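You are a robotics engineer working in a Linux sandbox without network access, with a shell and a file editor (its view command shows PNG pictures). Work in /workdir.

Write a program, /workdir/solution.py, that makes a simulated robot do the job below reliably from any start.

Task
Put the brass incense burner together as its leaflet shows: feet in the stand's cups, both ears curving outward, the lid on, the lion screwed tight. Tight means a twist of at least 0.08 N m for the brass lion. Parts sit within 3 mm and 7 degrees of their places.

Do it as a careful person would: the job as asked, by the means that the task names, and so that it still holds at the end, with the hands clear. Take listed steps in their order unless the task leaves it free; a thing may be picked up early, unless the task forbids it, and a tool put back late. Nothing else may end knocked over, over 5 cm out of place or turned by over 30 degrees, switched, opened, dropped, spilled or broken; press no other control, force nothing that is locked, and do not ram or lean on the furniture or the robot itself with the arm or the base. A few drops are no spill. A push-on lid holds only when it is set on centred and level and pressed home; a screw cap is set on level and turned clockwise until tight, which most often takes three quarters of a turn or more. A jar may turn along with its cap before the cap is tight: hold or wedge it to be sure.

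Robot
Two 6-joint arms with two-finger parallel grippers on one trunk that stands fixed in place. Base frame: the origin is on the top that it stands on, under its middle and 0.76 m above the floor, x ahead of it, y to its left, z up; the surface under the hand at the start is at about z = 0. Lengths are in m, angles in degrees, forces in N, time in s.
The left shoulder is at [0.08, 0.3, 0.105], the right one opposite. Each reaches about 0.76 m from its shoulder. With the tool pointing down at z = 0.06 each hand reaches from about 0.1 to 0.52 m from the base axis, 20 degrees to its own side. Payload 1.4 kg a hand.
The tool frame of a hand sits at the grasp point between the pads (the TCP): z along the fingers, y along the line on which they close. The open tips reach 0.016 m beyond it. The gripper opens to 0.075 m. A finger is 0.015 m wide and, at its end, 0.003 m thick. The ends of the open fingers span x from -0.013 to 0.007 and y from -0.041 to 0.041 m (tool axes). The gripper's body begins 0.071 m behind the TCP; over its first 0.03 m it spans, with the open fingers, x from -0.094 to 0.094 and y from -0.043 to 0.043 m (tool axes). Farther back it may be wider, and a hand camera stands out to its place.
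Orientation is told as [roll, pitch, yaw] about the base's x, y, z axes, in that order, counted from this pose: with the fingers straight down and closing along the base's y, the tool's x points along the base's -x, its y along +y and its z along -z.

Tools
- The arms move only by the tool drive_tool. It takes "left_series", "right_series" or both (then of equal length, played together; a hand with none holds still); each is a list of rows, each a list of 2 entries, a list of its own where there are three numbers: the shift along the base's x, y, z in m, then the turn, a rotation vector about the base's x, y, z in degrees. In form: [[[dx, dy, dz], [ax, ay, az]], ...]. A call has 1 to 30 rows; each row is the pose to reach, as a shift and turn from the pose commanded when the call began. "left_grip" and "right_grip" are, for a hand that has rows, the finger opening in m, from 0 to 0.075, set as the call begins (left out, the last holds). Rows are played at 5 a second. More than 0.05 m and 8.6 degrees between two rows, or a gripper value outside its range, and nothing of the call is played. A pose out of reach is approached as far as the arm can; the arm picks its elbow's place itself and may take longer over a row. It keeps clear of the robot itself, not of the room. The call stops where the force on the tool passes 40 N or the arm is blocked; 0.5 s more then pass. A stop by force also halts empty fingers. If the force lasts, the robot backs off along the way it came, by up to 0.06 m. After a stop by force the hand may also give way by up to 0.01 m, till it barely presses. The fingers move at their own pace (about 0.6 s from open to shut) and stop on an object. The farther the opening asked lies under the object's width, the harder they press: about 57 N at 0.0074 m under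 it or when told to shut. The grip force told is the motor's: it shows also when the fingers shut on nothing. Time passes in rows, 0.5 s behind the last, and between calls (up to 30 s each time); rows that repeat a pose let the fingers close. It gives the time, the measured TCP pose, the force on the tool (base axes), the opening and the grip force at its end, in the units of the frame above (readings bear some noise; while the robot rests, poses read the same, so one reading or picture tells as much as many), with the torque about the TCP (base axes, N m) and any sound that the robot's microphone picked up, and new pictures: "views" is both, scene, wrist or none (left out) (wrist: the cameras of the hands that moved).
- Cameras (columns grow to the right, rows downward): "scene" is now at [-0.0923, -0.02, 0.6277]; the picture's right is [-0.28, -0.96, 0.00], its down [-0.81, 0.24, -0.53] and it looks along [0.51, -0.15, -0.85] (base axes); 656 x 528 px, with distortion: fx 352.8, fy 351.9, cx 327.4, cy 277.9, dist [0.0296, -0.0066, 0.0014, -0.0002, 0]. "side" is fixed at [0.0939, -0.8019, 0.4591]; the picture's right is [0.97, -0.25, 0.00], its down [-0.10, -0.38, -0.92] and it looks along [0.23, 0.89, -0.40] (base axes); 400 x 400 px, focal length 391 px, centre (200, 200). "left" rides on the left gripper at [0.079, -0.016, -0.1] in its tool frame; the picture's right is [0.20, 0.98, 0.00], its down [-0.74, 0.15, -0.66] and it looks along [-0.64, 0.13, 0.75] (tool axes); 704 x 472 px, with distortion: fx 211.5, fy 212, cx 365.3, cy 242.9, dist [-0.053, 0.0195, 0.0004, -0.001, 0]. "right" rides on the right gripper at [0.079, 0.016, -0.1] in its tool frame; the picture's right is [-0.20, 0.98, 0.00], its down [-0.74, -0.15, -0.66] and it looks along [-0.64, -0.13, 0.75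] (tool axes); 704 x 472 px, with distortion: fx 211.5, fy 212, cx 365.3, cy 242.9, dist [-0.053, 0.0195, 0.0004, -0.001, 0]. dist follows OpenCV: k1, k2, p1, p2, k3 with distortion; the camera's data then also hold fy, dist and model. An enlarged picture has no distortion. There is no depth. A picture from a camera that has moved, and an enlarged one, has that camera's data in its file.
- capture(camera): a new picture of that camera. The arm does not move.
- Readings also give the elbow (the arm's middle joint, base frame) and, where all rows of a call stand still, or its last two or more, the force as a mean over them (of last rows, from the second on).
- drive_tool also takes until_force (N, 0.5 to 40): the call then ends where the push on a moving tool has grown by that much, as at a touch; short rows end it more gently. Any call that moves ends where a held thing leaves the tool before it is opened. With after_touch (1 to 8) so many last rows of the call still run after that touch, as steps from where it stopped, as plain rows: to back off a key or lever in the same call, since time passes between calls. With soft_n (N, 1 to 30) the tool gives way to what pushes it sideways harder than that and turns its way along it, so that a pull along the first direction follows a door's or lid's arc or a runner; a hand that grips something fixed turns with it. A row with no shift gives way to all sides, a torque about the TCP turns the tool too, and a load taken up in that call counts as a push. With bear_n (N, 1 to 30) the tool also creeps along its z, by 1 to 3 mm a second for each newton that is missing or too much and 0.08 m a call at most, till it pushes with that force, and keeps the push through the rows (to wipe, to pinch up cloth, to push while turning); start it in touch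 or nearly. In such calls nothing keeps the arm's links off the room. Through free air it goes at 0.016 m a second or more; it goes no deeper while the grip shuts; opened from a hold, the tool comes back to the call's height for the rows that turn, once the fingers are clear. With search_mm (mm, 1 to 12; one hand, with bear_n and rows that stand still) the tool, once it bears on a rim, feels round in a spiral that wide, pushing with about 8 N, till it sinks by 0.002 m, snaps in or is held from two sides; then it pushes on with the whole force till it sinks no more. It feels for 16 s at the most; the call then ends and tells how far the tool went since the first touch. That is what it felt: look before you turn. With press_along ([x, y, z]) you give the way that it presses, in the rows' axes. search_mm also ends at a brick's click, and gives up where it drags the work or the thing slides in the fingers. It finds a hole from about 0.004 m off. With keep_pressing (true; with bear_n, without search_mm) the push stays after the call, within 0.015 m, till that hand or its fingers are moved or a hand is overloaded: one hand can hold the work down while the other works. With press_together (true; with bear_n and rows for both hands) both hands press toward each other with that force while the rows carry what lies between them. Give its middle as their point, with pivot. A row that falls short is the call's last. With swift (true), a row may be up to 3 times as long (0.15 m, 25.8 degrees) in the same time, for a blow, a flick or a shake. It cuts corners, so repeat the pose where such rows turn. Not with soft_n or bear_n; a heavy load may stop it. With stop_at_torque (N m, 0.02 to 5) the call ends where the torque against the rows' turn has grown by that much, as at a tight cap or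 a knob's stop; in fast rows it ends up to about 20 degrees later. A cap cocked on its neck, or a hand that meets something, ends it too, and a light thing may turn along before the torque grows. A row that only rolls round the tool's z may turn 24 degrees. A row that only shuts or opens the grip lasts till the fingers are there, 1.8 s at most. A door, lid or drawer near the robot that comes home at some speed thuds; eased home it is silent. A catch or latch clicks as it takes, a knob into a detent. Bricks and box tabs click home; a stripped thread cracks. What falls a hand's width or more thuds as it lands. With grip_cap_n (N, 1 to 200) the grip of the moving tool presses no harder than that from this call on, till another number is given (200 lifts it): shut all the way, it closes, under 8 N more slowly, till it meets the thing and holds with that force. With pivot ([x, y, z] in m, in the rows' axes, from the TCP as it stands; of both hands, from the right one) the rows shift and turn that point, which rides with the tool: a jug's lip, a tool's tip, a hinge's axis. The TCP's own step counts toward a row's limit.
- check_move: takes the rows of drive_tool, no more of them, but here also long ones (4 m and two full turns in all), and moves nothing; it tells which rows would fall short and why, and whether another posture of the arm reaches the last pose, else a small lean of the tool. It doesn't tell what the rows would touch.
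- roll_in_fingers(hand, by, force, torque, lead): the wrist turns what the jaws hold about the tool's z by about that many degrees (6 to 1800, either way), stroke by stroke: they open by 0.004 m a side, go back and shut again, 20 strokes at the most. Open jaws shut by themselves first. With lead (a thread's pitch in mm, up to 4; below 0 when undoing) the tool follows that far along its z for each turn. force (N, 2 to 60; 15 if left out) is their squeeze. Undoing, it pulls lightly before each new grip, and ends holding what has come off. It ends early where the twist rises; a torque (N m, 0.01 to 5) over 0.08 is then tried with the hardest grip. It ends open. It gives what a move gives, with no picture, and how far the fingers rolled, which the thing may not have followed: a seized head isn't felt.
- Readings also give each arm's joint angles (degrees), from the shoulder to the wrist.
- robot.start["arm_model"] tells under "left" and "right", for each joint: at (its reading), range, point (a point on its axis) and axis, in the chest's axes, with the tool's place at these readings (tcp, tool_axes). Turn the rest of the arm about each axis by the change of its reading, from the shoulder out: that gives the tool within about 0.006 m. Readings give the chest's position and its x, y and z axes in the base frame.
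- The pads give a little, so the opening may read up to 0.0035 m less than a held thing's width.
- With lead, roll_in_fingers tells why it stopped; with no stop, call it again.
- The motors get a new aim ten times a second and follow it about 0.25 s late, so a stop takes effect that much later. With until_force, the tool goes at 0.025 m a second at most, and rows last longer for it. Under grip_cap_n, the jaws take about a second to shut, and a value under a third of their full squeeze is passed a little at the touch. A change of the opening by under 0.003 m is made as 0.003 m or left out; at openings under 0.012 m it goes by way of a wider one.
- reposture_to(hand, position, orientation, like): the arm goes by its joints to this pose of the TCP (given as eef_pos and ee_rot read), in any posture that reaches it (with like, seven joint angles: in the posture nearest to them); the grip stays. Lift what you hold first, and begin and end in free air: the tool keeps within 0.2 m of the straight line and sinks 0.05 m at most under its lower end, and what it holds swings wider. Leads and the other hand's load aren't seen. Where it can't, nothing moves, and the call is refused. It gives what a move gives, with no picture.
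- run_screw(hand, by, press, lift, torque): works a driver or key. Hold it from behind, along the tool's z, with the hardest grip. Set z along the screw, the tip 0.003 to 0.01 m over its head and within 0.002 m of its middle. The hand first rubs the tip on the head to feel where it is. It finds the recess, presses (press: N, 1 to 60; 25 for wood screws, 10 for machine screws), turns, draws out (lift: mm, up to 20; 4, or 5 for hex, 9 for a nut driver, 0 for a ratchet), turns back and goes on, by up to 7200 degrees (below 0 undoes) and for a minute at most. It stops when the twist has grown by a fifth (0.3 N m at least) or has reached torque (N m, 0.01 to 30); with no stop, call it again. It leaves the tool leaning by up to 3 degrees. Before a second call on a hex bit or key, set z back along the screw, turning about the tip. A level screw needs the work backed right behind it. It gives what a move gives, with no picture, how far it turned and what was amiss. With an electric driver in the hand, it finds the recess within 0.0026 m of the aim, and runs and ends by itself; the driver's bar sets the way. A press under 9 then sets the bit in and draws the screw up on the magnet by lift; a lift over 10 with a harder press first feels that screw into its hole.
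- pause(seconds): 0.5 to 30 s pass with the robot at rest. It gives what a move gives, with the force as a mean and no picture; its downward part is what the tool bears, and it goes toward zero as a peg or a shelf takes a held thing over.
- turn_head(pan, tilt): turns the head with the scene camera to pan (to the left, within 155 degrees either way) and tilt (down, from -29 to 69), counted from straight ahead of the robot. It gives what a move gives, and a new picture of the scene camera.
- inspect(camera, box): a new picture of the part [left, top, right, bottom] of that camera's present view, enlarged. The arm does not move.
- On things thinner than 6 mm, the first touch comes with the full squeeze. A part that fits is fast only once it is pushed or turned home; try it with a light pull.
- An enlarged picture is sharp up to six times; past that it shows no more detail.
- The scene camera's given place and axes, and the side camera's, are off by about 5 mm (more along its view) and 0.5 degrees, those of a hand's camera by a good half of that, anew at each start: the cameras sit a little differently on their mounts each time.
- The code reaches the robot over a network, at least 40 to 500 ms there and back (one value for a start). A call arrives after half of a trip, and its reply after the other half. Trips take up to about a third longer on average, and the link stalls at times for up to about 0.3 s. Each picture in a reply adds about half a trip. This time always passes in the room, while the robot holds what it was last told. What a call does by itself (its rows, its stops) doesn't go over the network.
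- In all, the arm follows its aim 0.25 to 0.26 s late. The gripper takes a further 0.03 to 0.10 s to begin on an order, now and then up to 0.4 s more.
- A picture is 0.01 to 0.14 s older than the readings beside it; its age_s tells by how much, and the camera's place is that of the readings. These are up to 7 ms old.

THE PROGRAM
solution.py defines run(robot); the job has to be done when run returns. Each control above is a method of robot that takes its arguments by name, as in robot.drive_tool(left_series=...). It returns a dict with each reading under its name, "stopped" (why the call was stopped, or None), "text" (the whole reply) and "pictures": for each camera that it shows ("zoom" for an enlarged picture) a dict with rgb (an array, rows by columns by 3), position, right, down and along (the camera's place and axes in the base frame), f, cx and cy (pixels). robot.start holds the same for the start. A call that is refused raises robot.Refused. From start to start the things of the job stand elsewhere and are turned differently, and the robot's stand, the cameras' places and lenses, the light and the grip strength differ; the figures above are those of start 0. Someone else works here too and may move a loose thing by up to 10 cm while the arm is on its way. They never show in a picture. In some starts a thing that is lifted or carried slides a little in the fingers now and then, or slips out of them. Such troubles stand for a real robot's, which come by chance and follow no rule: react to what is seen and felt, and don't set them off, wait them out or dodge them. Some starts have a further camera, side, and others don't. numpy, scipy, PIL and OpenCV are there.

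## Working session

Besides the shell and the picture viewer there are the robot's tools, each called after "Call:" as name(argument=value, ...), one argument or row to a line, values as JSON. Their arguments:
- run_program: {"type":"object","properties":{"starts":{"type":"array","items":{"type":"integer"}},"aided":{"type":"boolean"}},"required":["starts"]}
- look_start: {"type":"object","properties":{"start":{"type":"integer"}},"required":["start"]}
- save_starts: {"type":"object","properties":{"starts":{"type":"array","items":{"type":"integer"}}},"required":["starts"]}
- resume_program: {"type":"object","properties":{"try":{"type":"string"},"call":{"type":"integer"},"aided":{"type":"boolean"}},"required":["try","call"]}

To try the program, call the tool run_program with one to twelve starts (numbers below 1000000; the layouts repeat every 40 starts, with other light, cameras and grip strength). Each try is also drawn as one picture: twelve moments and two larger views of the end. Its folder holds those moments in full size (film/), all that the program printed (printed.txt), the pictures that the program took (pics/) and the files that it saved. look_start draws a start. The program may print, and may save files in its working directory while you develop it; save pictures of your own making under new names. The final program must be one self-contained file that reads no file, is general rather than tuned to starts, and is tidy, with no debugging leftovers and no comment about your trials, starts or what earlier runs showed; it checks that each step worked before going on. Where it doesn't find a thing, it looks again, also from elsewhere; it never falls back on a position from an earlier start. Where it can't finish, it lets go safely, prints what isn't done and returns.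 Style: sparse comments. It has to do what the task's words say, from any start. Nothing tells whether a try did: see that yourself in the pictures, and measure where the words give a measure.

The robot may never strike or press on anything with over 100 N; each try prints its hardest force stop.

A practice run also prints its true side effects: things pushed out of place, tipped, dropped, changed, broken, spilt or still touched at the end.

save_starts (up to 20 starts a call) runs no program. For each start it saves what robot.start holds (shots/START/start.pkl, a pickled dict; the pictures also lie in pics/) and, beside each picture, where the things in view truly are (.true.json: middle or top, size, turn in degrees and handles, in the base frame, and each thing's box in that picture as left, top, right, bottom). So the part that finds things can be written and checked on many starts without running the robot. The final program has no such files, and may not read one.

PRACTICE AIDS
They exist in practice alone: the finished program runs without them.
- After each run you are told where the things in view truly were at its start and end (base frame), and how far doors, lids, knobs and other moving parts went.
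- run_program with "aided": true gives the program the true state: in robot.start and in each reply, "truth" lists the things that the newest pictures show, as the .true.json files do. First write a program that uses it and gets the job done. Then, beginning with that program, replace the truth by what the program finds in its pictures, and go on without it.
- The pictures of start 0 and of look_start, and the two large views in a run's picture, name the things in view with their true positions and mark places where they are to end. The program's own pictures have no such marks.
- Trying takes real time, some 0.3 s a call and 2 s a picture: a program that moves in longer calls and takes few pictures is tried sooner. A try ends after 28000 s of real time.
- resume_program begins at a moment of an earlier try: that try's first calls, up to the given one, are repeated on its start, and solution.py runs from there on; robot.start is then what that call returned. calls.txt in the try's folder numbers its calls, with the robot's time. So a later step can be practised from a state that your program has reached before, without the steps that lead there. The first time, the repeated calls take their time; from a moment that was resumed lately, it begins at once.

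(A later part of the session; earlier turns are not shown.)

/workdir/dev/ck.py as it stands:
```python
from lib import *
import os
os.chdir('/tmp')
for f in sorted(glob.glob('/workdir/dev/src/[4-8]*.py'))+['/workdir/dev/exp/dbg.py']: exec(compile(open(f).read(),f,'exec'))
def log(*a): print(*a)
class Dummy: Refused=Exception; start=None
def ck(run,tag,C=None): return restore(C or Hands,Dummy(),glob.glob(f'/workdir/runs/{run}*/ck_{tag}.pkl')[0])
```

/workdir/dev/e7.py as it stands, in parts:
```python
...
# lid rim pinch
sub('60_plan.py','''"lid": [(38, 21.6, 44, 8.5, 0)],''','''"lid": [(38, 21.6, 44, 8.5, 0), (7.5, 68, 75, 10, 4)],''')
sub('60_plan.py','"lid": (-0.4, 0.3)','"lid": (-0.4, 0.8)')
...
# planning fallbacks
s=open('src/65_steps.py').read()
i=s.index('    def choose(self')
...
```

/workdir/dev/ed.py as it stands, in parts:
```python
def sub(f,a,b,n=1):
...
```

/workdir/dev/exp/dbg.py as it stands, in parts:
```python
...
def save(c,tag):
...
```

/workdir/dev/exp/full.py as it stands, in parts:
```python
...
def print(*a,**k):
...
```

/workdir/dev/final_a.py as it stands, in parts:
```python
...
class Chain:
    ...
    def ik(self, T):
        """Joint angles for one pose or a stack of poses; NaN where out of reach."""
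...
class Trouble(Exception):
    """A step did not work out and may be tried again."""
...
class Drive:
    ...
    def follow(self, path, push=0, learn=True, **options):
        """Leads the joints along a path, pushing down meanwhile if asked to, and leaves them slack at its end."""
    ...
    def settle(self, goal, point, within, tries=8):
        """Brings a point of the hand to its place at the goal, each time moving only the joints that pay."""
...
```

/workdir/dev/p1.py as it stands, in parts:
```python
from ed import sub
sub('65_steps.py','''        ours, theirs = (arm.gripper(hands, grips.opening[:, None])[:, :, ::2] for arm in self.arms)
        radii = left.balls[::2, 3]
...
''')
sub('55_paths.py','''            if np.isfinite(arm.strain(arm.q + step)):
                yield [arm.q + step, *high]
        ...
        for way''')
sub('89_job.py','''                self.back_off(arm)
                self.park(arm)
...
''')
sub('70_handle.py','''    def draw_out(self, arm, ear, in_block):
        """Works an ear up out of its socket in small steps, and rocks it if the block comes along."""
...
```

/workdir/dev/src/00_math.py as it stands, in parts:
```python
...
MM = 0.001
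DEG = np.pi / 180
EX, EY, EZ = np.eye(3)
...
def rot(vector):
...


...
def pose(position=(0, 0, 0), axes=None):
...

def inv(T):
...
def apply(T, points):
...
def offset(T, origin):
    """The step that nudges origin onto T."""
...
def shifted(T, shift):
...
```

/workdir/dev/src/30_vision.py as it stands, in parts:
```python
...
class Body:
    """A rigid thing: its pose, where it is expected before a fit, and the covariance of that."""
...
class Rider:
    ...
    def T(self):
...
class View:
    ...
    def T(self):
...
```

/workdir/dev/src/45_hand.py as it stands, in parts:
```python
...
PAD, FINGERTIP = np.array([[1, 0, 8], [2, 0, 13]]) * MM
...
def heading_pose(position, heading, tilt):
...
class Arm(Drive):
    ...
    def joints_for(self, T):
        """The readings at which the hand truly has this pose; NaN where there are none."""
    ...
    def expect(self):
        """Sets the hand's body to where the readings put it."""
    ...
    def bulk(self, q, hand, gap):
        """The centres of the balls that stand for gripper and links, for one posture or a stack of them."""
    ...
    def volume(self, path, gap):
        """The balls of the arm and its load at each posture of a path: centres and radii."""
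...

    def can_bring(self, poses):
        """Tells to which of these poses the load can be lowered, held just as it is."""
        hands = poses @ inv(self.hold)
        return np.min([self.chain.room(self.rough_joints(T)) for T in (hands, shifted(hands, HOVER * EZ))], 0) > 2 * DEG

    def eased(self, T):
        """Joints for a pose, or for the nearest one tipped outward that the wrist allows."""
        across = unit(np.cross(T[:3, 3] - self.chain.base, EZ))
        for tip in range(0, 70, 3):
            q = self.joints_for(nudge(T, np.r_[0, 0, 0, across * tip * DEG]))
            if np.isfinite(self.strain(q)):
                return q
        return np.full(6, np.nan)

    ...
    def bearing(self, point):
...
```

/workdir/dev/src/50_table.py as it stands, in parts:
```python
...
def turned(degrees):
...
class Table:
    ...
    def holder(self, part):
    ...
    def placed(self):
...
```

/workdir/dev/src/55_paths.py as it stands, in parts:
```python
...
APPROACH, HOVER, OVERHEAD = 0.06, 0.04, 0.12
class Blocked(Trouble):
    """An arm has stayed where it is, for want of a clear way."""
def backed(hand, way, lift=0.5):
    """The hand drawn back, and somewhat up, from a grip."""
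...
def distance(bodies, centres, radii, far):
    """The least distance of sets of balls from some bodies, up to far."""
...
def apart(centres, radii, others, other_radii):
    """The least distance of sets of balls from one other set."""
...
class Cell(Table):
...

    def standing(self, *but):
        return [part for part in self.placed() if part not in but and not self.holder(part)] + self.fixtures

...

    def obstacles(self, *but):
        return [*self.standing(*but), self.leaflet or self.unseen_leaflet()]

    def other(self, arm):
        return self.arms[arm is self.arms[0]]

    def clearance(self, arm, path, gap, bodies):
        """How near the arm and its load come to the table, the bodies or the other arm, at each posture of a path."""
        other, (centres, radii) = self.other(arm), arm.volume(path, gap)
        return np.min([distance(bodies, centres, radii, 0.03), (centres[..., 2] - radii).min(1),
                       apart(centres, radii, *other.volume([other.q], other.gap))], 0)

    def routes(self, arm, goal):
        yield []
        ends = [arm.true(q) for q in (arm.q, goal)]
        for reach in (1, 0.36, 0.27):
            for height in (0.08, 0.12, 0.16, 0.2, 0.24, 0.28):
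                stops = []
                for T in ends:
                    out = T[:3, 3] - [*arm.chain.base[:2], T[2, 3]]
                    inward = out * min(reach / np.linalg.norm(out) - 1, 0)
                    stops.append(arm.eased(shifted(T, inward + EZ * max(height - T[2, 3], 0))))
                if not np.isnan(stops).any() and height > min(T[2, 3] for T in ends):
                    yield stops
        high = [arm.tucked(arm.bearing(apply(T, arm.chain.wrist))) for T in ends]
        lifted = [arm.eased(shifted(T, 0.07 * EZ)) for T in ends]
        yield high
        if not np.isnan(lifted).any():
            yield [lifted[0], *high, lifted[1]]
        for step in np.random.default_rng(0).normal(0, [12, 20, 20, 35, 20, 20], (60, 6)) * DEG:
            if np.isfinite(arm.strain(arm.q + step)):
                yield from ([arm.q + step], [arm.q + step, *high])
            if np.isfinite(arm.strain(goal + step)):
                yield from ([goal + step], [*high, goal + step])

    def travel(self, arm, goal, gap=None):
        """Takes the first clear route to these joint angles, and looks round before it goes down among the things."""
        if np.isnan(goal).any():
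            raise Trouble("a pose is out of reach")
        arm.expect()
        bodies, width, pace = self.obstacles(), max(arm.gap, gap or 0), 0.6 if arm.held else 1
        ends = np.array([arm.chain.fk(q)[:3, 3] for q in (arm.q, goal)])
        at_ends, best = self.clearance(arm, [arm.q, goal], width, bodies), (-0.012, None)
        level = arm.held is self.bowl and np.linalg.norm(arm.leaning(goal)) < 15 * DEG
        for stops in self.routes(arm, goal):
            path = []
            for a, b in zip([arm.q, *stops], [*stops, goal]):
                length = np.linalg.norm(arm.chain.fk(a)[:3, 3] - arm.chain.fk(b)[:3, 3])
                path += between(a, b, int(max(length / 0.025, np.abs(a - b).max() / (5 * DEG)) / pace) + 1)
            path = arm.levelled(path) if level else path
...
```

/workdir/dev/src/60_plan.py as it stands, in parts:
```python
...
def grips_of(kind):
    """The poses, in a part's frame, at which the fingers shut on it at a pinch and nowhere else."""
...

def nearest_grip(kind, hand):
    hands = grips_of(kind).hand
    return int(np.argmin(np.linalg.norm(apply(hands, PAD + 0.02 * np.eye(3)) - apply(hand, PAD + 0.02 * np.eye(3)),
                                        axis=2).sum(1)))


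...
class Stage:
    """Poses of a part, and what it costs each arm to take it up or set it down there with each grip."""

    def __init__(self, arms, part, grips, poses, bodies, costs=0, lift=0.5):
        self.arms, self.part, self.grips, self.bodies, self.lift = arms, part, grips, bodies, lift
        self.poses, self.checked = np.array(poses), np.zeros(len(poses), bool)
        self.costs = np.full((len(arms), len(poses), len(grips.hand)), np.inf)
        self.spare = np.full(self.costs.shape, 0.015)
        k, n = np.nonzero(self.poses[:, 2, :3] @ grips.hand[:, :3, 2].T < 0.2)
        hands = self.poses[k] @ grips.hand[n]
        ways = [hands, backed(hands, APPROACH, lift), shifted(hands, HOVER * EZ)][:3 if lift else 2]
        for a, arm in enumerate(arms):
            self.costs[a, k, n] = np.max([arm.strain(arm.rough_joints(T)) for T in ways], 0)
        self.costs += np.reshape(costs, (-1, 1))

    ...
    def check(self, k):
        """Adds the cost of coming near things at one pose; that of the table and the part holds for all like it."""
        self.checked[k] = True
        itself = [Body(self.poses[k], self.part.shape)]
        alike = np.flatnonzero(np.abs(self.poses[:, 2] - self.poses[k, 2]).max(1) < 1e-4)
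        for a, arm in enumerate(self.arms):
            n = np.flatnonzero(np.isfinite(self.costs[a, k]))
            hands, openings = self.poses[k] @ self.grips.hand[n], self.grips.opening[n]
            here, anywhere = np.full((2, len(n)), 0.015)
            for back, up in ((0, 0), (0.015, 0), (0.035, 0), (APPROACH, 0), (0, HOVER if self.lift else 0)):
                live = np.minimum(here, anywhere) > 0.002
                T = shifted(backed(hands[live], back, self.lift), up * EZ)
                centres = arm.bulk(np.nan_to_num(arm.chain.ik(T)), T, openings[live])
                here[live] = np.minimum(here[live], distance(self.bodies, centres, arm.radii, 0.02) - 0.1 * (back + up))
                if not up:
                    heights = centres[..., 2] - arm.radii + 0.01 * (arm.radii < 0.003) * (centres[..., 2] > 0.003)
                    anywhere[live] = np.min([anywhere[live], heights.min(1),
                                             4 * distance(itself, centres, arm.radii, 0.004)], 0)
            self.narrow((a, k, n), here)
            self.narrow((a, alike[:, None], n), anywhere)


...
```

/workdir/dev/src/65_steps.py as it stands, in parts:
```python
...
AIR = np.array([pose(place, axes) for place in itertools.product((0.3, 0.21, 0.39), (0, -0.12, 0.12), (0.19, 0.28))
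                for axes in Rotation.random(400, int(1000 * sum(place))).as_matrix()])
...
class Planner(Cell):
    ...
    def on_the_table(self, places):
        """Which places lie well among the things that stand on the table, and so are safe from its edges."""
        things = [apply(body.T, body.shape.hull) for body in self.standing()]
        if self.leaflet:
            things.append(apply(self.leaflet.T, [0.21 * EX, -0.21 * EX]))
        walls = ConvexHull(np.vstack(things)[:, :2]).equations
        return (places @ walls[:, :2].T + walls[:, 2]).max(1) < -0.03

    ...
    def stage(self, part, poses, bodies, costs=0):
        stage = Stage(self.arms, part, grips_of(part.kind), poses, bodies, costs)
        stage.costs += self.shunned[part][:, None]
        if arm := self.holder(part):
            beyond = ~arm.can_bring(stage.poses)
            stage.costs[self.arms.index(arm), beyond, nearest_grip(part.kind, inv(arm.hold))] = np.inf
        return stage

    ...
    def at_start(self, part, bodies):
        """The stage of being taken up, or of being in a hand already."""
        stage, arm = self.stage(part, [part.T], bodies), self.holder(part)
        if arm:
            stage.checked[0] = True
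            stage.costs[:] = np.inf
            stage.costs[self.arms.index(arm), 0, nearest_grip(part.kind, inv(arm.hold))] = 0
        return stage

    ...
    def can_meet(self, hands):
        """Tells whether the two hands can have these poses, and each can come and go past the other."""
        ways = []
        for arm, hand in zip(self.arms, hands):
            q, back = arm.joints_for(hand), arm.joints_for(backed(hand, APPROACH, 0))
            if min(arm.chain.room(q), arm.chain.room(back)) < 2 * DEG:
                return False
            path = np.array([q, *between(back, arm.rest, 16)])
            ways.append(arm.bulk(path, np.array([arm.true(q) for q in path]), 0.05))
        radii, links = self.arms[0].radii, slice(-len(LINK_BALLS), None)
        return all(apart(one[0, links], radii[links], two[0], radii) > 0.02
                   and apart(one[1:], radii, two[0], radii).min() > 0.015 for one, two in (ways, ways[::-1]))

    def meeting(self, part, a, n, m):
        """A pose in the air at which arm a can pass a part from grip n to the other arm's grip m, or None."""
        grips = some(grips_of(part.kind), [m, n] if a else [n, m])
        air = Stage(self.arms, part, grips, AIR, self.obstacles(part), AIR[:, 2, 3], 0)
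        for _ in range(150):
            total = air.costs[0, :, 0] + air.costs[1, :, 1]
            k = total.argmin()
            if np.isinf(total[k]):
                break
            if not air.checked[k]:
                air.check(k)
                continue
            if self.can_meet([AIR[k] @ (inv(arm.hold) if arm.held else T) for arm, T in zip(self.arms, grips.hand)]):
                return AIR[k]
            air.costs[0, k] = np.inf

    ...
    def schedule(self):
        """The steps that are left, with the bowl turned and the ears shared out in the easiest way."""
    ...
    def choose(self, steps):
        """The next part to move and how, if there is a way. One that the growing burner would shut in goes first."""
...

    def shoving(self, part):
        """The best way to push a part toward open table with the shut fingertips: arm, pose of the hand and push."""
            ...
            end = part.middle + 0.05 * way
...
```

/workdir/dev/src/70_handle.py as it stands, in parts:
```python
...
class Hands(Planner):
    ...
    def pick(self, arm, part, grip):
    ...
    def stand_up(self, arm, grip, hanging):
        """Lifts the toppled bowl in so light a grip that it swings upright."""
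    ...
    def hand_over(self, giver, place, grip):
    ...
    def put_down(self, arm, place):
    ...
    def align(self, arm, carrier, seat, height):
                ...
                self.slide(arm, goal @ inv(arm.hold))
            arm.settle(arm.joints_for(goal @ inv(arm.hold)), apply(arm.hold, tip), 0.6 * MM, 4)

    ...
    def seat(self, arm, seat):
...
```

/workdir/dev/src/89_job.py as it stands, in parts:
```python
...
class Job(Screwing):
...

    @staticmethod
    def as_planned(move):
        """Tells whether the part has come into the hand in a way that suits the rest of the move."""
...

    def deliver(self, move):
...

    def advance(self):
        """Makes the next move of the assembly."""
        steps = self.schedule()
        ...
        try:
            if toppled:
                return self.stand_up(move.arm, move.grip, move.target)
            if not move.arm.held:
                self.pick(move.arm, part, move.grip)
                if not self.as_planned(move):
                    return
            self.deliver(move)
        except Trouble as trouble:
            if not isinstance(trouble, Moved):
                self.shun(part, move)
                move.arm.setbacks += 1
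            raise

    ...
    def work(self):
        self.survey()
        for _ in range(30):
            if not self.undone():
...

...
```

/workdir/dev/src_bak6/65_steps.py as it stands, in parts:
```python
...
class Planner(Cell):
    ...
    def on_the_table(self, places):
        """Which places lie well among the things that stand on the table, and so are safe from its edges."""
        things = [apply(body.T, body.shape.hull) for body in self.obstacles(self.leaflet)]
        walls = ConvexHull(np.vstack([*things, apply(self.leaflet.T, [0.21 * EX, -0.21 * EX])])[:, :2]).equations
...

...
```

View /tmp/m.png

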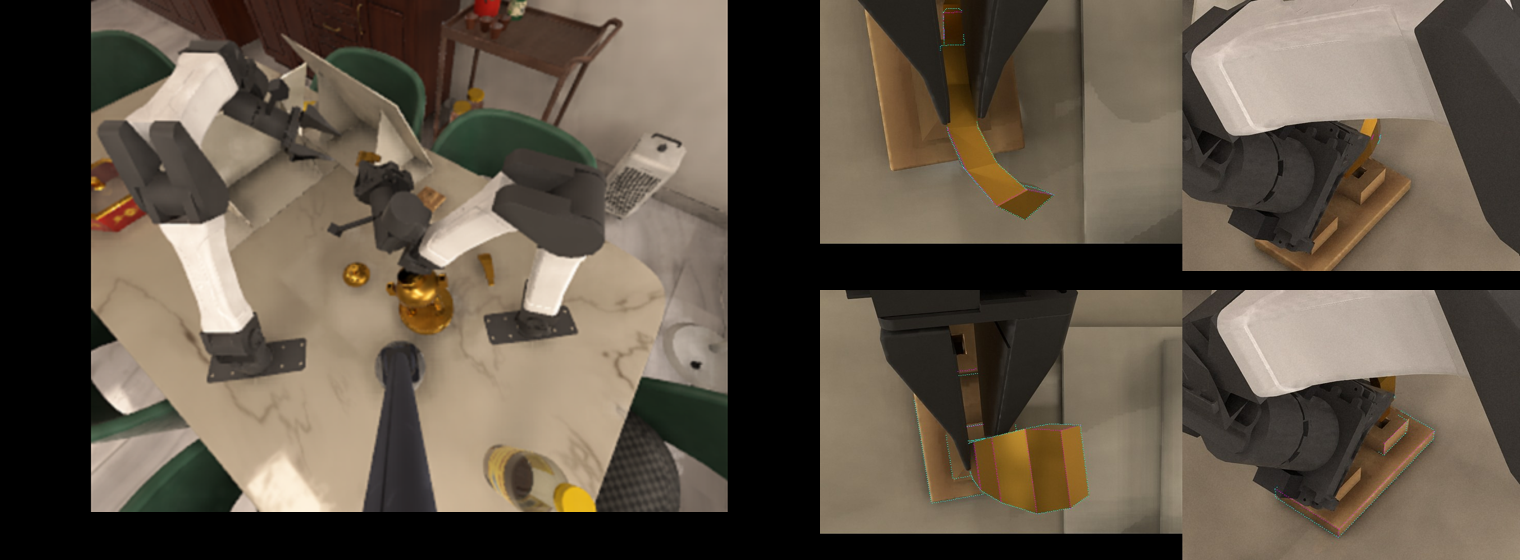

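```bash
cd /workdir/dev; export OMP_NUM_THREADS=1 OPENBLAS_NUM_THREADS=1; cat > t88.py <<'E'
from ck import *
c=ck('051_start194','04',Job); p,m=c.choose(c.schedule()); a=m.arm
print('nominal vs measured',offset(m.grip.hand,inv(a.hold))/U)
for nm,H in (('nominal',m.target@m.grip.hand),('measured',m.target@inv(a.hold))):
    q=a.joints_for(H); print(nm,q/DEG,[(getattr(b,'kind','-'),round(c.clearance(a,[q],a.gap,[b])[0]/MM)) for b in (c.bowl,c.stand,c.lid)])
c=ck('051_start148','10',Job); e=[e for e in c.ears if not e.home][0]
im=np.full((800,800,3),255,np.uint8); o=c.stand.T[:2,3]
for b in sorted([c.stand,c.bowl,*c.ears,c.lid,c.lion],key=lambda b:b is e):
    for P in apply(b.T,b.shape.cloud):
        u=(400-(P[1]-o[1])*3200,330-(P[0]-o[0])*3200); z=int(min(P[2]/0.17,1)*255)
        cv2.circle(im,(int(u[0]),int(u[1])),1,(255,0,0) if b is e else (z,160,255-z),-1)
for a in c.arms: print(a.side,a.chain.base,a.bearing(e.middle)/DEG)
Image.fromarray(im).save('/tmp/m.png'); print(e.T, distance([c.stand],apply(e.T,e.shape.cloud)[None],0,0.06))
E
python3 t88.py; sed -n 1,54p src/25_parts.py; sed -n 68,98p src/25_parts.py
```

```text
nominal vs measured [ -0.7 -22.3  -2.6 -20.2   0.1   6.2]
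nominal [ 50.5  -1.2 132.9 -28.2 124.   54.3] [('bowl', 30), ('stand', 30), ('lid', 30)]
measured [ 61.1  16.  138.5 -75.6 147.7  33.9] [('bowl', -13), ('stand', 30), ('lid', 30)]
left [0.1 0.3 0.1] -53.8577600596425
right [ 0.1 -0.3  0.1] 67.36778376419636
[[ 1.  -0.  -0.3  0.2]
 [-0.3  0.1 -0.9  0.1]
 [ 0.   1.   0.1  0. ]
 [ 0.   0.   0.   1. ]] [0.]


# ---------------------------------------------------------------- the parts

FEET = np.array([[38 * np.cos(a), 38 * np.sin(a), 0] for a in np.radians([30, 150, 270])])
SOCKET_OUT, SOCKET_TOP, TENON = 57, 78.3, 17
NECK_TOP, KNOB_TOP, STUD_TOP = 104.2, 42.8, 50


def stand_shape():
    spool = [(0, 0), (63.7, 0), (63.7, 7.2), (56, 9.5), (47, 14), (49.8, 16.6), (61, 21.4), (60.6, 25.8),
             (59.6, 26.4), (0, 26.4)]
    cup = [(0, 26), (12, 26.39), (12, 34.4), (8.2, 34.4), (8.2, 26.5), (0, 26.5)]
    return Shape([lathe(spool)] + [lathe(cup, at, sides=24) for at in FEET])


def bowl_shape():
    belly = [(0, 30), (14, 30), (28.4, 33.9), (39.3, 41.2), (45.4, 49.8), (47.2, 58), (47.3, 68.5), (42.1, 77.1),
             (35.5, 83.3), (29, 88.3), (29, NECK_TOP), (26, NECK_TOP), (26, 60), (0, 60)]
    leg = [(0, 0), (4.2, 0), (6.4, 1.7), (7.4, 9), (6, 17.7), (6.8, 22.4), (9.9, 34), (4.2, 45.3), (0, 45.3)]
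    socket = [(51.8, 7.3, 9.3), (SOCKET_TOP, 7.3, 9.3), (SOCKET_TOP, 5.4, 7.4), (75.5, 4.3, 6.3), (58, 4.3, 6.3)]
    return Shape([lathe(belly)] + [lathe(leg, at, sides=16) for at in FEET]
                 + [capped([oblong(x, 0, *ring) for ring in socket]) for x in (SOCKET_OUT, -SOCKET_OUT)])


def lid_shape():
    dome = [(0, 0), (23.4, 0), (25, 6.8), (33.8, 6.8), (34, 8.3), (30.7, 15.6), (26.2, 20.6), (21.3, 25),
            (15.7, 27.4), (10.8, 29), (10.8, KNOB_TOP), (0, KNOB_TOP)]
    stud = [(0, 42.3), (2.8, KNOB_TOP), (2.8, 49), (2.1, STUD_TOP), (0, STUD_TOP)]
    return Shape([lathe(dome), lathe(stud, sides=16)])


def ear_shape():
    """Origin at the shoulder, tenon down, curving toward x."""
    tenon = [(-TENON, 2.6, 4.7), (2.2 - TENON, 4, 6), (0, 4, 6), (0, 5.5, 9)]
    blade = [(5.5, 17, -5.5, 17, 9), (7.7, 33, -3.5, 33.3, 11), (13.8, 46, 2.6, 48.1, 13),
             (23.6, 55.4, 12.6, 60.5, 15), (33.6, 57.9, 22.6, 65.9, 13)]
    rings = [oblong(0, 0, *ring) for ring in tenon]
    rings += [[[xi, -w, zi], [xi, w, zi], [xo, w, zo], [xo, -w, zo]] for xi, zi, xo, zo, w in blade]
    return Shape([capped(rings)], crease=8)


def lion_shape():
    """Origin under the base, facing -y."""
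    stacks = [lathe([(0, 5), (3.1, 5), (3.1, 0), (12, 0), (12, 11), (0, 11)], sides=32),
              egg([0, 2.5, 20.8], [9.3, 14, 10.3], 9, 24), egg([0, -7.5, 35.7], [11, 10.4, 9.9], 0, 24),
              egg([0, -16.8, 32.1], [6.1, 3.5, 4.4], 0, 16),
              rod([0, 12.6, 25.9], [0, 16.2, 29.6], 3.2, 4.3), rod([0, 16.2, 29.6], [0, 12, 39], 4.3, 1.9)]
    stacks += [rod([x, -9.1, 10.5], [x, -9.1, 25.1], 2.9) for x in (-6, 6)]
    stacks += [egg([10.4 * np.sin(a), -2.7, 35.1 + 10.4 * np.cos(a)], 1.9, 0, 10)
               for a in np.arange(-4, 5) * 31.7 * DEG]
    return Shape(stacks, crease=50)


# Which of its own directions points down when a part rests on the table, the usual ways first.
UPRIGHT = (0, 0, -1)
RESTS = {"stand": [UPRIGHT], "bowl": [UPRIGHT], "block": [UPRIGHT], "lid": [UPRIGHT, (0.81, 0, 0.59)],
         "ear": [(-0.03, 1, -0.09), (-0.03, -1, -0.09), (0.93, 0, -0.38), (-0.92, 0, 0.38)],
         "lion": [UPRIGHT, (-0.95, 0.3, 0.11), (0.95, 0.3, 0.11), (1, -0.1, 0.1), (-1, -0.1, 0.1), (0, -0.97, -0.25)]}


def resting(kind, down, xy=(0, 0), yaw=0):
    """The pose of a part that rests on the table with its middle over xy."""
    shape, down = SHAPES[kind], unit(down)
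    axes = rot(EZ * yaw) @ rot(unit(np.cross(down, -EZ)) * np.arccos(-down[2]))
    return pose([*(xy - (axes @ shape.middle)[:2]), -(shape.hull @ axes[2]).min()], axes)


# Sections of a finger: z, the x of its sloping edge, and the y of its inner and outer face.
FINGER = np.array([(-60, -79, 2.7, 24.4), (-52.5, -63.3, 2.3, 23.3), (-39.5, -50, 1.7, 18.6), (-23.5, -36, 0.9, 11.5),
                   (-7.5, -22, 0, 5.7), (14.2, -2.2, -1, 2.3)])


def finger_section(z):
    return [np.interp(z, FINGER[:, 0], column) for column in FINGER.T[1:]]


def fingers_shape(gap):
    """Both fingers in the hand's frame, gap millimetres apart."""
    rings = np.array([[[6.3, gap / 2 + inner, z], [6.3, gap / 2 + outer, z], [far, gap / 2 + outer, z],
                       [far, gap / 2 + inner, z]] for z, far, inner, outer in FINGER])
    return Shape([capped(rings), capped(rings[:, ::-1] * [1, -1, 1])], crease=50, tone="dark", spacing=4)


PALM = Shape([box(-43, 0, -87, -61, 50, 50), rod([-44, 0, -200], [-44, 0, -87], 32)], tone="dark")
```

View /tmp/m.png

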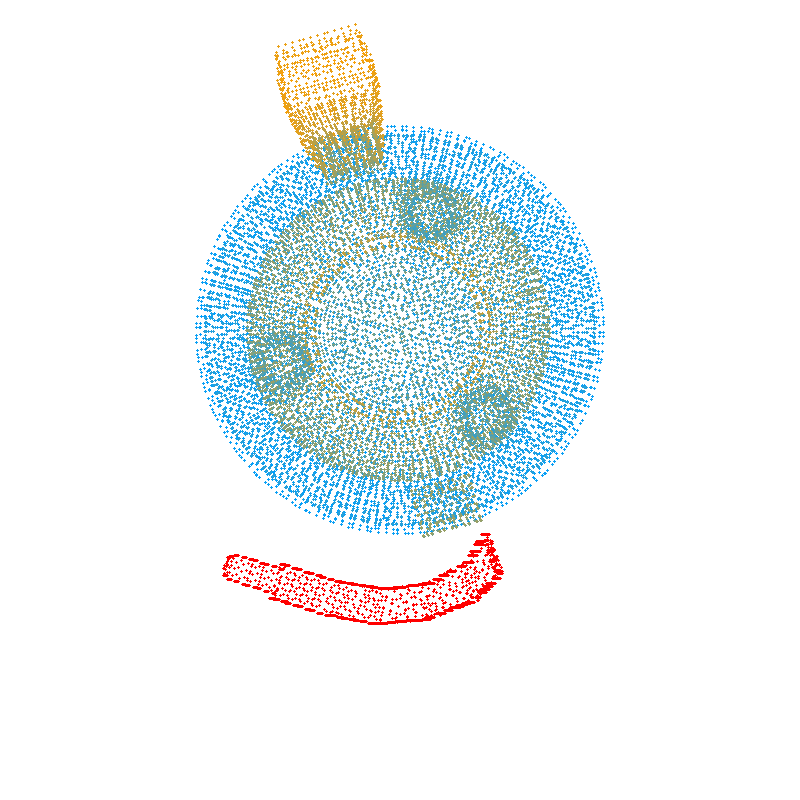

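```bash
cd /workdir/dev; export OMP_NUM_THREADS=1 OPENBLAS_NUM_THREADS=1; cat > t89.py <<'E'
from ck import *
self=ck('051_start148','10',Job); part=[e for e in self.ears if not e.home][0]
bodies, cloud, options = self.obstacles(part), apply(part.T, part.shape.sparse), []
itself, cramped = [Body(part.T, part.shape)], distance(bodies, cloud[None], 0, 0.06)[0]
for turn in range(0,360,20):
    way=rot(EZ * turn * DEG) @ EX
    space = distance(bodies, cloud + np.multiply.outer([0.015, 0.03, 0.05], way)[:, None], 0, 0.06)
    end = part.middle + 0.05 * way
    if space.min() < min(cramped, 0.004) or not self.on_the_table(end[None, :2])[0]: print(turn,'no way',space/MM); continue
    tip = [*(part.middle + way * (((cloud - part.middle) @ way).min() - 0.012))[:2], 0.008]
    for arm in self.arms:
        hands = np.array([heading_pose(tip, arm.bearing(tip) + swing * DEG, tilt * DEG) @ turned(roll)
                          @ pose(-FINGERTIP) for swing in range(-80, 81, 20) for tilt in range(5, 66, 15) for roll in (-60, 0, 60)])
        ways = np.stack([backed(hands, APPROACH), backed(hands, 0.025), hands, shifted(hands, 0.03 * way), shifted(hands, 0.06 * way)], 1)
        strain = arm.strain(arm.chain.ik(ways)).max(1); ways=ways[np.isfinite(strain)]
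        if not len(ways): print(turn,arm.side,'no ik'); continue
        centres = arm.bulk(arm.chain.ik(ways), ways, 0.002)
        S=np.array([distance(bodies, centres, arm.radii, 0.012).min(1),distance(itself, centres[:, :3], arm.radii, 0.012).min(1),(centres[..., 2] - arm.radii).min((1, 2)) + 0.004])
        k=S.min(0).argmax(); print(turn,arm.side,len(ways),'best',S[:,k]/MM,'each',S.max(1)/MM)
E
python3 t89.py; grep -l "shove " ../runs/*/log.txt
```

```text
0 no way [0.5 0.3 0.3]
20 no way [0.3 0.3 0.2]
40 no way [0.4 0.5 0.6]
60 no way [0.2 0.5 0.4]
80 no way [2.2 0.8 0.8]
100 left 93 best [ 1.7 -1.7  2.4] each [1.7 8.7 8.6]
100 right 103 best [1.8 8.3 7.3] each [1.8 9.5 8.6]
120 left 95 best [-1.3  5.5  7.3] each [-1.3 12.   8.6]
120 right 108 best [-1.2  4.7  7.3] each [-1.2 12.   8.6]
140 left 90 best [-7.2  0.   7.3] each [-7.2 12.   8.6]
140 right 106 best [-4.2  2.   7.3] each [-2.6 12.   8.6]
160 left 85 best [-6.3  7.6  2.4] each [-6.3 12.   8.6]
160 right 101 best [-3.7 -3.2 -4.3] each [-2.8 12.   8.6]
180 left 81 best [-2.4  3.3  7.5] each [-2.4 12.   8.6]
180 right 98 best [-7.2 -3.8  7.3] each [-2.9 12.   8.6]
200 left 83 best [-2.   5.3  2.4] each [-2.  12.   8.6]
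200 right 99 best [-4.7  9.2  7.5] each [-4.7 12.   8.6]
220 left 82 best [-1.9 12.   7.5] each [-1.9 12.   8.6]
220 right 95 best [-5.8 10.3  7.5] each [-5.8 12.   8.6]
240 left 80 best [0.9 4.1 2.4] each [ 0.9 12.   8.6]
240 right 83 best [0.6 7.1 7.5] each [ 0.6 12.   8.6]
260 left 76 best [5.7 5.4 2.4] each [ 5.7 10.8  8.6]
260 right 79 best [-0.6  6.6  7.5] each [-0.6  9.7  8.6]
280 no way [10.3  5.   1.1]
300 no way [6.2 0.6 0.3]
320 no way [2.8 0.2 0.3]
340 no way [0.4 0.3 0.2]
../runs/034_start4/log.txt
```

```bash
cd /workdir/dev; export OMP_NUM_THREADS=1 OPENBLAS_NUM_THREADS=1; cat > /tmp/e3.py <<'E'
from ed import sub
import re
# no stand-in for an unseen leaflet
s=open('src/55_paths.py').read()
a=s.index('    def standing(self'); b=s.index('    def other(self')
s=s[:a]+'''    def obstacles(self, *but):
        things = filter(None, [*self.placed(), self.leaflet])
        return [body for body in things if body not in but and not self.holder(body)] + self.fixtures

'''+s[b:]
open('src/55_paths.py','w').write(s)
sub('65_steps.py','for body in self.standing()]','for body in self.obstacles(self.leaflet)]')
# postures are vetted
sub('55_paths.py','''    def clearance(self, arm, path, gap, bodies):
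        """How near the arm and its load come to the table, the bodies or the other arm, at each posture of a path."""
        other, (centres, radii) = self.other(arm), arm.volume(path, gap)
''','''    def clearance(self, arm, path, gap, bodies, smallest=0):
        """How near the arm and its load come to the table, the bodies or the other arm, at each posture of a path."""
        other, (centres, radii) = self.other(arm), arm.volume(path, gap)
        centres, radii = centres[:, radii >= smallest], radii[radii >= smallest]
''')
sub('55_paths.py','''    def routes(self, arm, goal):''','''    def vetted(self, arm, q):
        """Passes a posture on, unless the joints lack it or the arm, its fingers aside, would touch something."""
        if np.isnan(q).any():
            raise Trouble("a pose is out of reach")
        if self.clearance(arm, [q], arm.gap, self.obstacles(), 0.012)[0] < -0.004:
            raise Blocked(f"there is no room for the {arm.side} arm")
        return q

    def routes(self, arm, goal):''')
sub('55_paths.py','''        if np.isnan(goal).any():
            raise Trouble("a pose is out of reach")
        arm.expect()
        bodies, width''','''        arm.expect()
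        self.vetted(arm, goal)
        bodies, width''')
sub('55_paths.py','''            raise Trouble("a pose is out of reach")
        arm.follow(path, **options)
''','''            raise Trouble("a pose is out of reach")
        self.vetted(arm, path[-1])
        arm.follow(path, **options)
''')
sub('70_handle.py','''            arm.settle(arm.joints_for(goal @ inv(arm.hold)), apply(arm.hold, tip), 0.6 * MM, 4)''',
'''            arm.settle(self.vetted(arm, arm.joints_for(goal @ inv(arm.hold))), apply(arm.hold, tip), 0.6 * MM, 4)''')
# planning with the measured hold
s=open('src/45_hand.py').read()
a=s.index('    def can_bring('); b=s.index('    def eased(')
open('src/45_hand.py','w').write(s[:a]+s[b:])
sub('65_steps.py','''        if arm := self.holder(part):
            beyond = ~arm.can_bring(stage.poses)
            stage.costs[self.arms.index(arm), beyond, nearest_grip(part.kind, inv(arm.hold))] = np.inf
''','')
sub('65_steps.py','nearest_grip(part.kind, inv(arm.hold))] = 0','nearest_grip(stage.grips, inv(arm.hold))] = 0')
sub('65_steps.py','''[AIR[k] @ (inv(arm.hold) if arm.held else T) for arm, T in zip(self.arms, grips.hand)]''','''AIR[k] @ air.hands[[0, 1], [0, 1]]''')
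sub('65_steps.py','''        return all(apart(one[0, links], radii[links], two[0], radii) > 0.02
''','''        return all(apart(one[0, links], radii[links], two[0], radii) > 0.02 and apart(one[0], radii, two[0], radii) > 0
''')
sub('60_plan.py','''def nearest_grip(kind, hand):
    hands = grips_of(kind).hand
    return int(np.argmin(np.linalg.norm(apply(hands, PAD + 0.02 * np.eye(3)) - apply(hand, PAD + 0.02 * np.eye(3)),
                                        axis=2).sum(1)))
''','''def nearest_grip(grips, hand):
    marks = PAD + 0.02 * np.eye(3)
    return int(np.linalg.norm(apply(grips.hand, marks) - apply(hand, marks), axis=2).sum(1).argmin())
''')
sub('60_plan.py','''    """Poses of a part, and what it costs each arm to take it up or set it down there with each grip."""
''','''    """Poses of a part, and what it costs each arm to take it up or set it down there with each grip.

    For the grip that the part is held in, the hand's pose is the measured one."""
''')
sub('60_plan.py','''        self.spare = np.full(self.costs.shape, 0.015)
        k, n = np.nonzero(self.poses[:, 2, :3] @ grips.hand[:, :3, 2].T < 0.2)
        hands = self.poses[k] @ grips.hand[n]
        ways = [hands, backed(hands, APPROACH, lift), shifted(hands, HOVER * EZ)][:3 if lift else 2]
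        for a, arm in enumerate(arms):
''','''        self.spare, self.hands = np.full(self.costs.shape, 0.015), np.array([grips.hand] * len(arms))
        k, n = np.nonzero(self.poses[:, 2, :3] @ grips.hand[:, :3, 2].T < 0.2)
        for a, arm in enumerate(arms):
            if arm.held is part:
                self.hands[a, nearest_grip(grips, inv(arm.hold))] = inv(arm.hold)
            hands = self.poses[k] @ self.hands[a, n]
            ways = [hands, backed(hands, APPROACH, lift), shifted(hands, HOVER * EZ)][:3 if lift else 2]
''')
sub('60_plan.py','''            hands, openings = self.poses[k] @ self.grips.hand[n], self.grips.opening[n]
''','''            hands, openings = self.poses[k] @ self.hands[a, n], self.grips.opening[n]
            gripped = (self.hands[a, n] != self.grips.hand[n]).any((1, 2))
''')
sub('60_plan.py','''                    anywhere[live] = np.min([anywhere[live], heights.min(1),
                                             4 * distance(itself, centres, arm.radii, 0.004)], 0)
''','''                    own = np.where(gripped[live], np.inf, 4 * distance(itself, centres, arm.radii, 0.004))
                    anywhere[live] = np.min([anywhere[live], heights.min(1), own], 0)
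''')
s=open('src/89_job.py').read()
a=s.index('    @staticmethod\n    def as_planned'); b=s.index('    def advance(')
s=s[:a]+s[b:]
open('src/89_job.py','w').write(s)
sub('89_job.py','''            if toppled:
                return self.stand_up(move.arm, move.grip, move.target)
            if not move.arm.held:
                self.pick(move.arm, part, move.grip)
                if not self.as_planned(move):
                    return
            self.deliver(move)
''','''            if toppled:
                self.stand_up(move.arm, move.grip, move.target)
            elif not move.arm.held:
                self.pick(move.arm, part, move.grip)
            elif move.seat is not None:
                self.seat(move.arm, move.seat)
            elif move.taken:
                self.hand_over(move.arm, move.target, move.taken)
            else:
                self.put_down(move.arm, move.target)
''')
sub('89_job.py','''        """Makes the next move of the assembly."""''','''        """Takes up the next part or, planning anew for the way in which it is held, takes it on."""''')
sub('89_job.py','for _ in range(30):','for _ in range(60):')
# pushes
s=open('src/65_steps.py').read()
a=s.index('    def shoving(')
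s=s[:a]+'''    def pushes(self, part):
        """Ways to push a part toward open table: how good each is, where the fingertips start, and the direction."""
        bodies, cloud = self.obstacles(part), apply(part.T, part.shape.cloud)
        cramped, low = distance(bodies, cloud[None], 0, 0.06)[0], cloud[cloud[:, 2] < 0.025]
        for axes in (rot(EZ * turn * DEG) for turn in range(0, 360, 20)):
            way, end = axes[:, 0], part.middle + 0.05 * axes[:, 0]
            space = distance(bodies, cloud + np.multiply.outer([0.015, 0.03, 0.05], way)[:, None], 0, 0.06)
            if space.min() < min(cramped, 0.004) or not self.on_the_table(end[None, :2])[0]:
                continue
            along, across, _ = ((low - part.middle) @ axes).T
            for aside in np.linspace(across.min() + 0.005, across.max() - 0.005, 5):
                tip = part.middle + axes @ [along[np.abs(across - aside) < 0.012].min(initial=0) - 0.012, aside, 0]
                homeward = -np.linalg.norm(end[:2] - [0.27, np.sign(end[1]) * 0.15])
                yield 100 * space[-1] - 50 * abs(aside) + 20 * homeward, np.r_[tip[:2], 0.009], way

    def shoving(self, part):
        """The best way to push a part with the shut fingertips: arm, pose of the hand and push."""
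        bodies, itself, options = self.obstacles(part), [Body(part.T, part.shape)], []
        for (appeal, tip, way), arm in itertools.product(self.pushes(part), self.arms):
            hands = np.array([heading_pose(tip, arm.bearing(tip) + swing * DEG, tilt * DEG) @ turned(roll)
                              @ pose(-FINGERTIP) for swing in range(-80, 81, 20) for tilt in range(5, 66, 15)
                              for roll in (-60, 0, 60)])
            ways = np.stack([backed(hands, APPROACH), backed(hands, 0.025), hands,
                             shifted(hands, 0.03 * way), shifted(hands, 0.06 * way)], 1)
            strain = arm.strain(arm.chain.ik(ways)).max(1)
            ways, strain = ways[np.isfinite(strain)], strain[np.isfinite(strain)]
            if len(ways):
                centres = arm.bulk(arm.chain.ik(ways), ways, 0.002)
                spare = np.min([distance(bodies, centres, arm.radii, 0.01).min(1),
                                distance(itself, centres[:, :3], arm.radii, 0.01).min(1),
                                (centres[..., 2] - arm.radii).min((1, 2)) + 0.002], 0)
                scores = np.where(spare > 0.002, appeal - strain + 500 * spare, -np.inf)
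                options.append((scores.max(), arm, ways[scores.argmax(), 2], 0.06 * way))
        score, *shove = max(options, key=first, default=[-np.inf])
        if np.isinf(score):
            raise Trouble(f"there is no way to move the {part.kind}")
        return shove
'''
open('src/65_steps.py','w').write(s)
E
PYTHONPATH=. python3 /tmp/e3.py; awk 'length>120{print FILENAME": "FNR}' src/*; grep -n "nearest_grip\|can_bring\|deliver" src/* exp/full.py; cat > t90.py <<'E'
from ck import *
c=ck('051_start194','04',Job); t0=time.time(); p,m=c.choose(c.schedule()); a=m.arm
q=a.joints_for(m.target@inv(a.hold)); print(m.cost,bool(m.taken),m.target[:3,3]*1000,q/DEG,c.clearance(a,[q],a.gap,c.obstacles())/MM,time.time()-t0)
c=ck('051_start148','10',Job); e=[e for e in c.ears if not e.home][0]; t0=time.time()
arm,H,push=c.shoving(e); print(arm.side,(apply(H,FINGERTIP)-e.middle)/MM,H[:3,2]*10,push/MM,arm.joints_for(H)/DEG,c.clearance(arm,[arm.joints_for(H)],0.002,c.obstacles())/MM,time.time()-t0)
E
python3 t90.py
```

```text
src/60_plan.py:56:def nearest_grip(grips, hand):
src/60_plan.py:78:                self.hands[a, nearest_grip(grips, inv(arm.hold))] = inv(arm.hold)
src/65_steps.py:67:            stage.costs[self.arms.index(arm), 0, nearest_grip(stage.grips, inv(arm.hold))] = 0
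6.702551670209375 True [390.   0. 280.] [ 55.4  -9.2 117.4  -1.3 130.   58.4] [30.] 26.1467604637146
left [13.4 45.3 -5.6] [ 2.4 -5.2 -8.2] [-56.4 -20.5   0. ] [ 22.8 -12.3 146.9  21.6  67.2  21.7] [4.6] 20.8060359954834
```

```bash
cd /workdir/dev; ls; wc -l src/*; cat mkd.sh; cat mk.sh; ls ../runs | tail -15
```

```text
P.pkl
a.py
b.py
ba.py
c.py
cells.py
ck.py
cks
cp.py
ds.py
ds_006_start18.pkl
ds_006_start2.pkl
ds_006_start23.pkl
e1.py
e2.py
e3.py
e4.py
e5.py
e6.py
e7.py
e8.py
ed.py
em.py
exp
fg.py
final_a.py
hs.pkl
ims.pkl
jl.py
kin.py
lib.py
m0.png
m1.png
m2.png
m3.png
m4.png
mk.sh
mkd.sh
mke.sh
mont.py
o1.txt
o2.txt
p1.py
pm.py
src
src_bak1
src_bak2
src_bak3
src_bak4
src_bak5
src_bak6
src_v1
summ.py
t1.py
t10.py
t11.py
t12.py
t2.py
t20.py
t21.py
t22.py
t23.py
t24.py
t25.py
t26.py
t27.py
t3.py
t30.py
t31.py
t32.py
t33.py
t34.py
t35.py
t36.py
t37.py
t4.py
t40.py
t41.py
t42.py
t43.py
t44.py
t45.py
t5.py
t50.py
t51.py
t52.py
t53.py
t54.py
t55.py
t6.py
t60.py
t61.py
t62.py
t63.py
t64.py
t7.py
t70.py
t71.py
t72.py
t73.py
t74.py
t8.py
t80.py
t81.py
t82.py
t83.py
t84.py
t85.py
t86.py
t87.py
t88.py
t89.py
t9.py
t90.py
t_kin.py
unused.py
util.py
v1.png
v2.png
    86 src/00_math.py
    76 src/10_kin.py
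   108 src/20_mesh.py
    98 src/25_parts.py
   240 src/30_vision.py
    35 src/35_pictures.py
   121 src/37_search.py
   102 src/40_arm.py
   183 src/45_hand.py
   355 src/50_table.py
   197 src/55_paths.py
   133 src/60_plan.py
   285 src/65_steps.py
   188 src/70_handle.py
   157 src/80_screw.py
   126 src/89_job.py
  2490 total
#!/bin/bash
cd /workdir/dev; cat src/[0-8]*.py exp/dbg.py exp/full.py > ../solution.py
for a in "$@"; do echo "$a" >> ../solution.py; done
python3 -c "import ast;ast.parse(open('/workdir/solution.py').read())" && echo built
#!/bin/bash
cd /workdir/dev; cat "$@" > ../solution.py
050_start77
050_start78
050_start79
051_start128
051_start135
051_start142
051_start148
051_start152
051_start154
051_start156
051_start159
051_start160
051_start163
051_start164
051_start194
```

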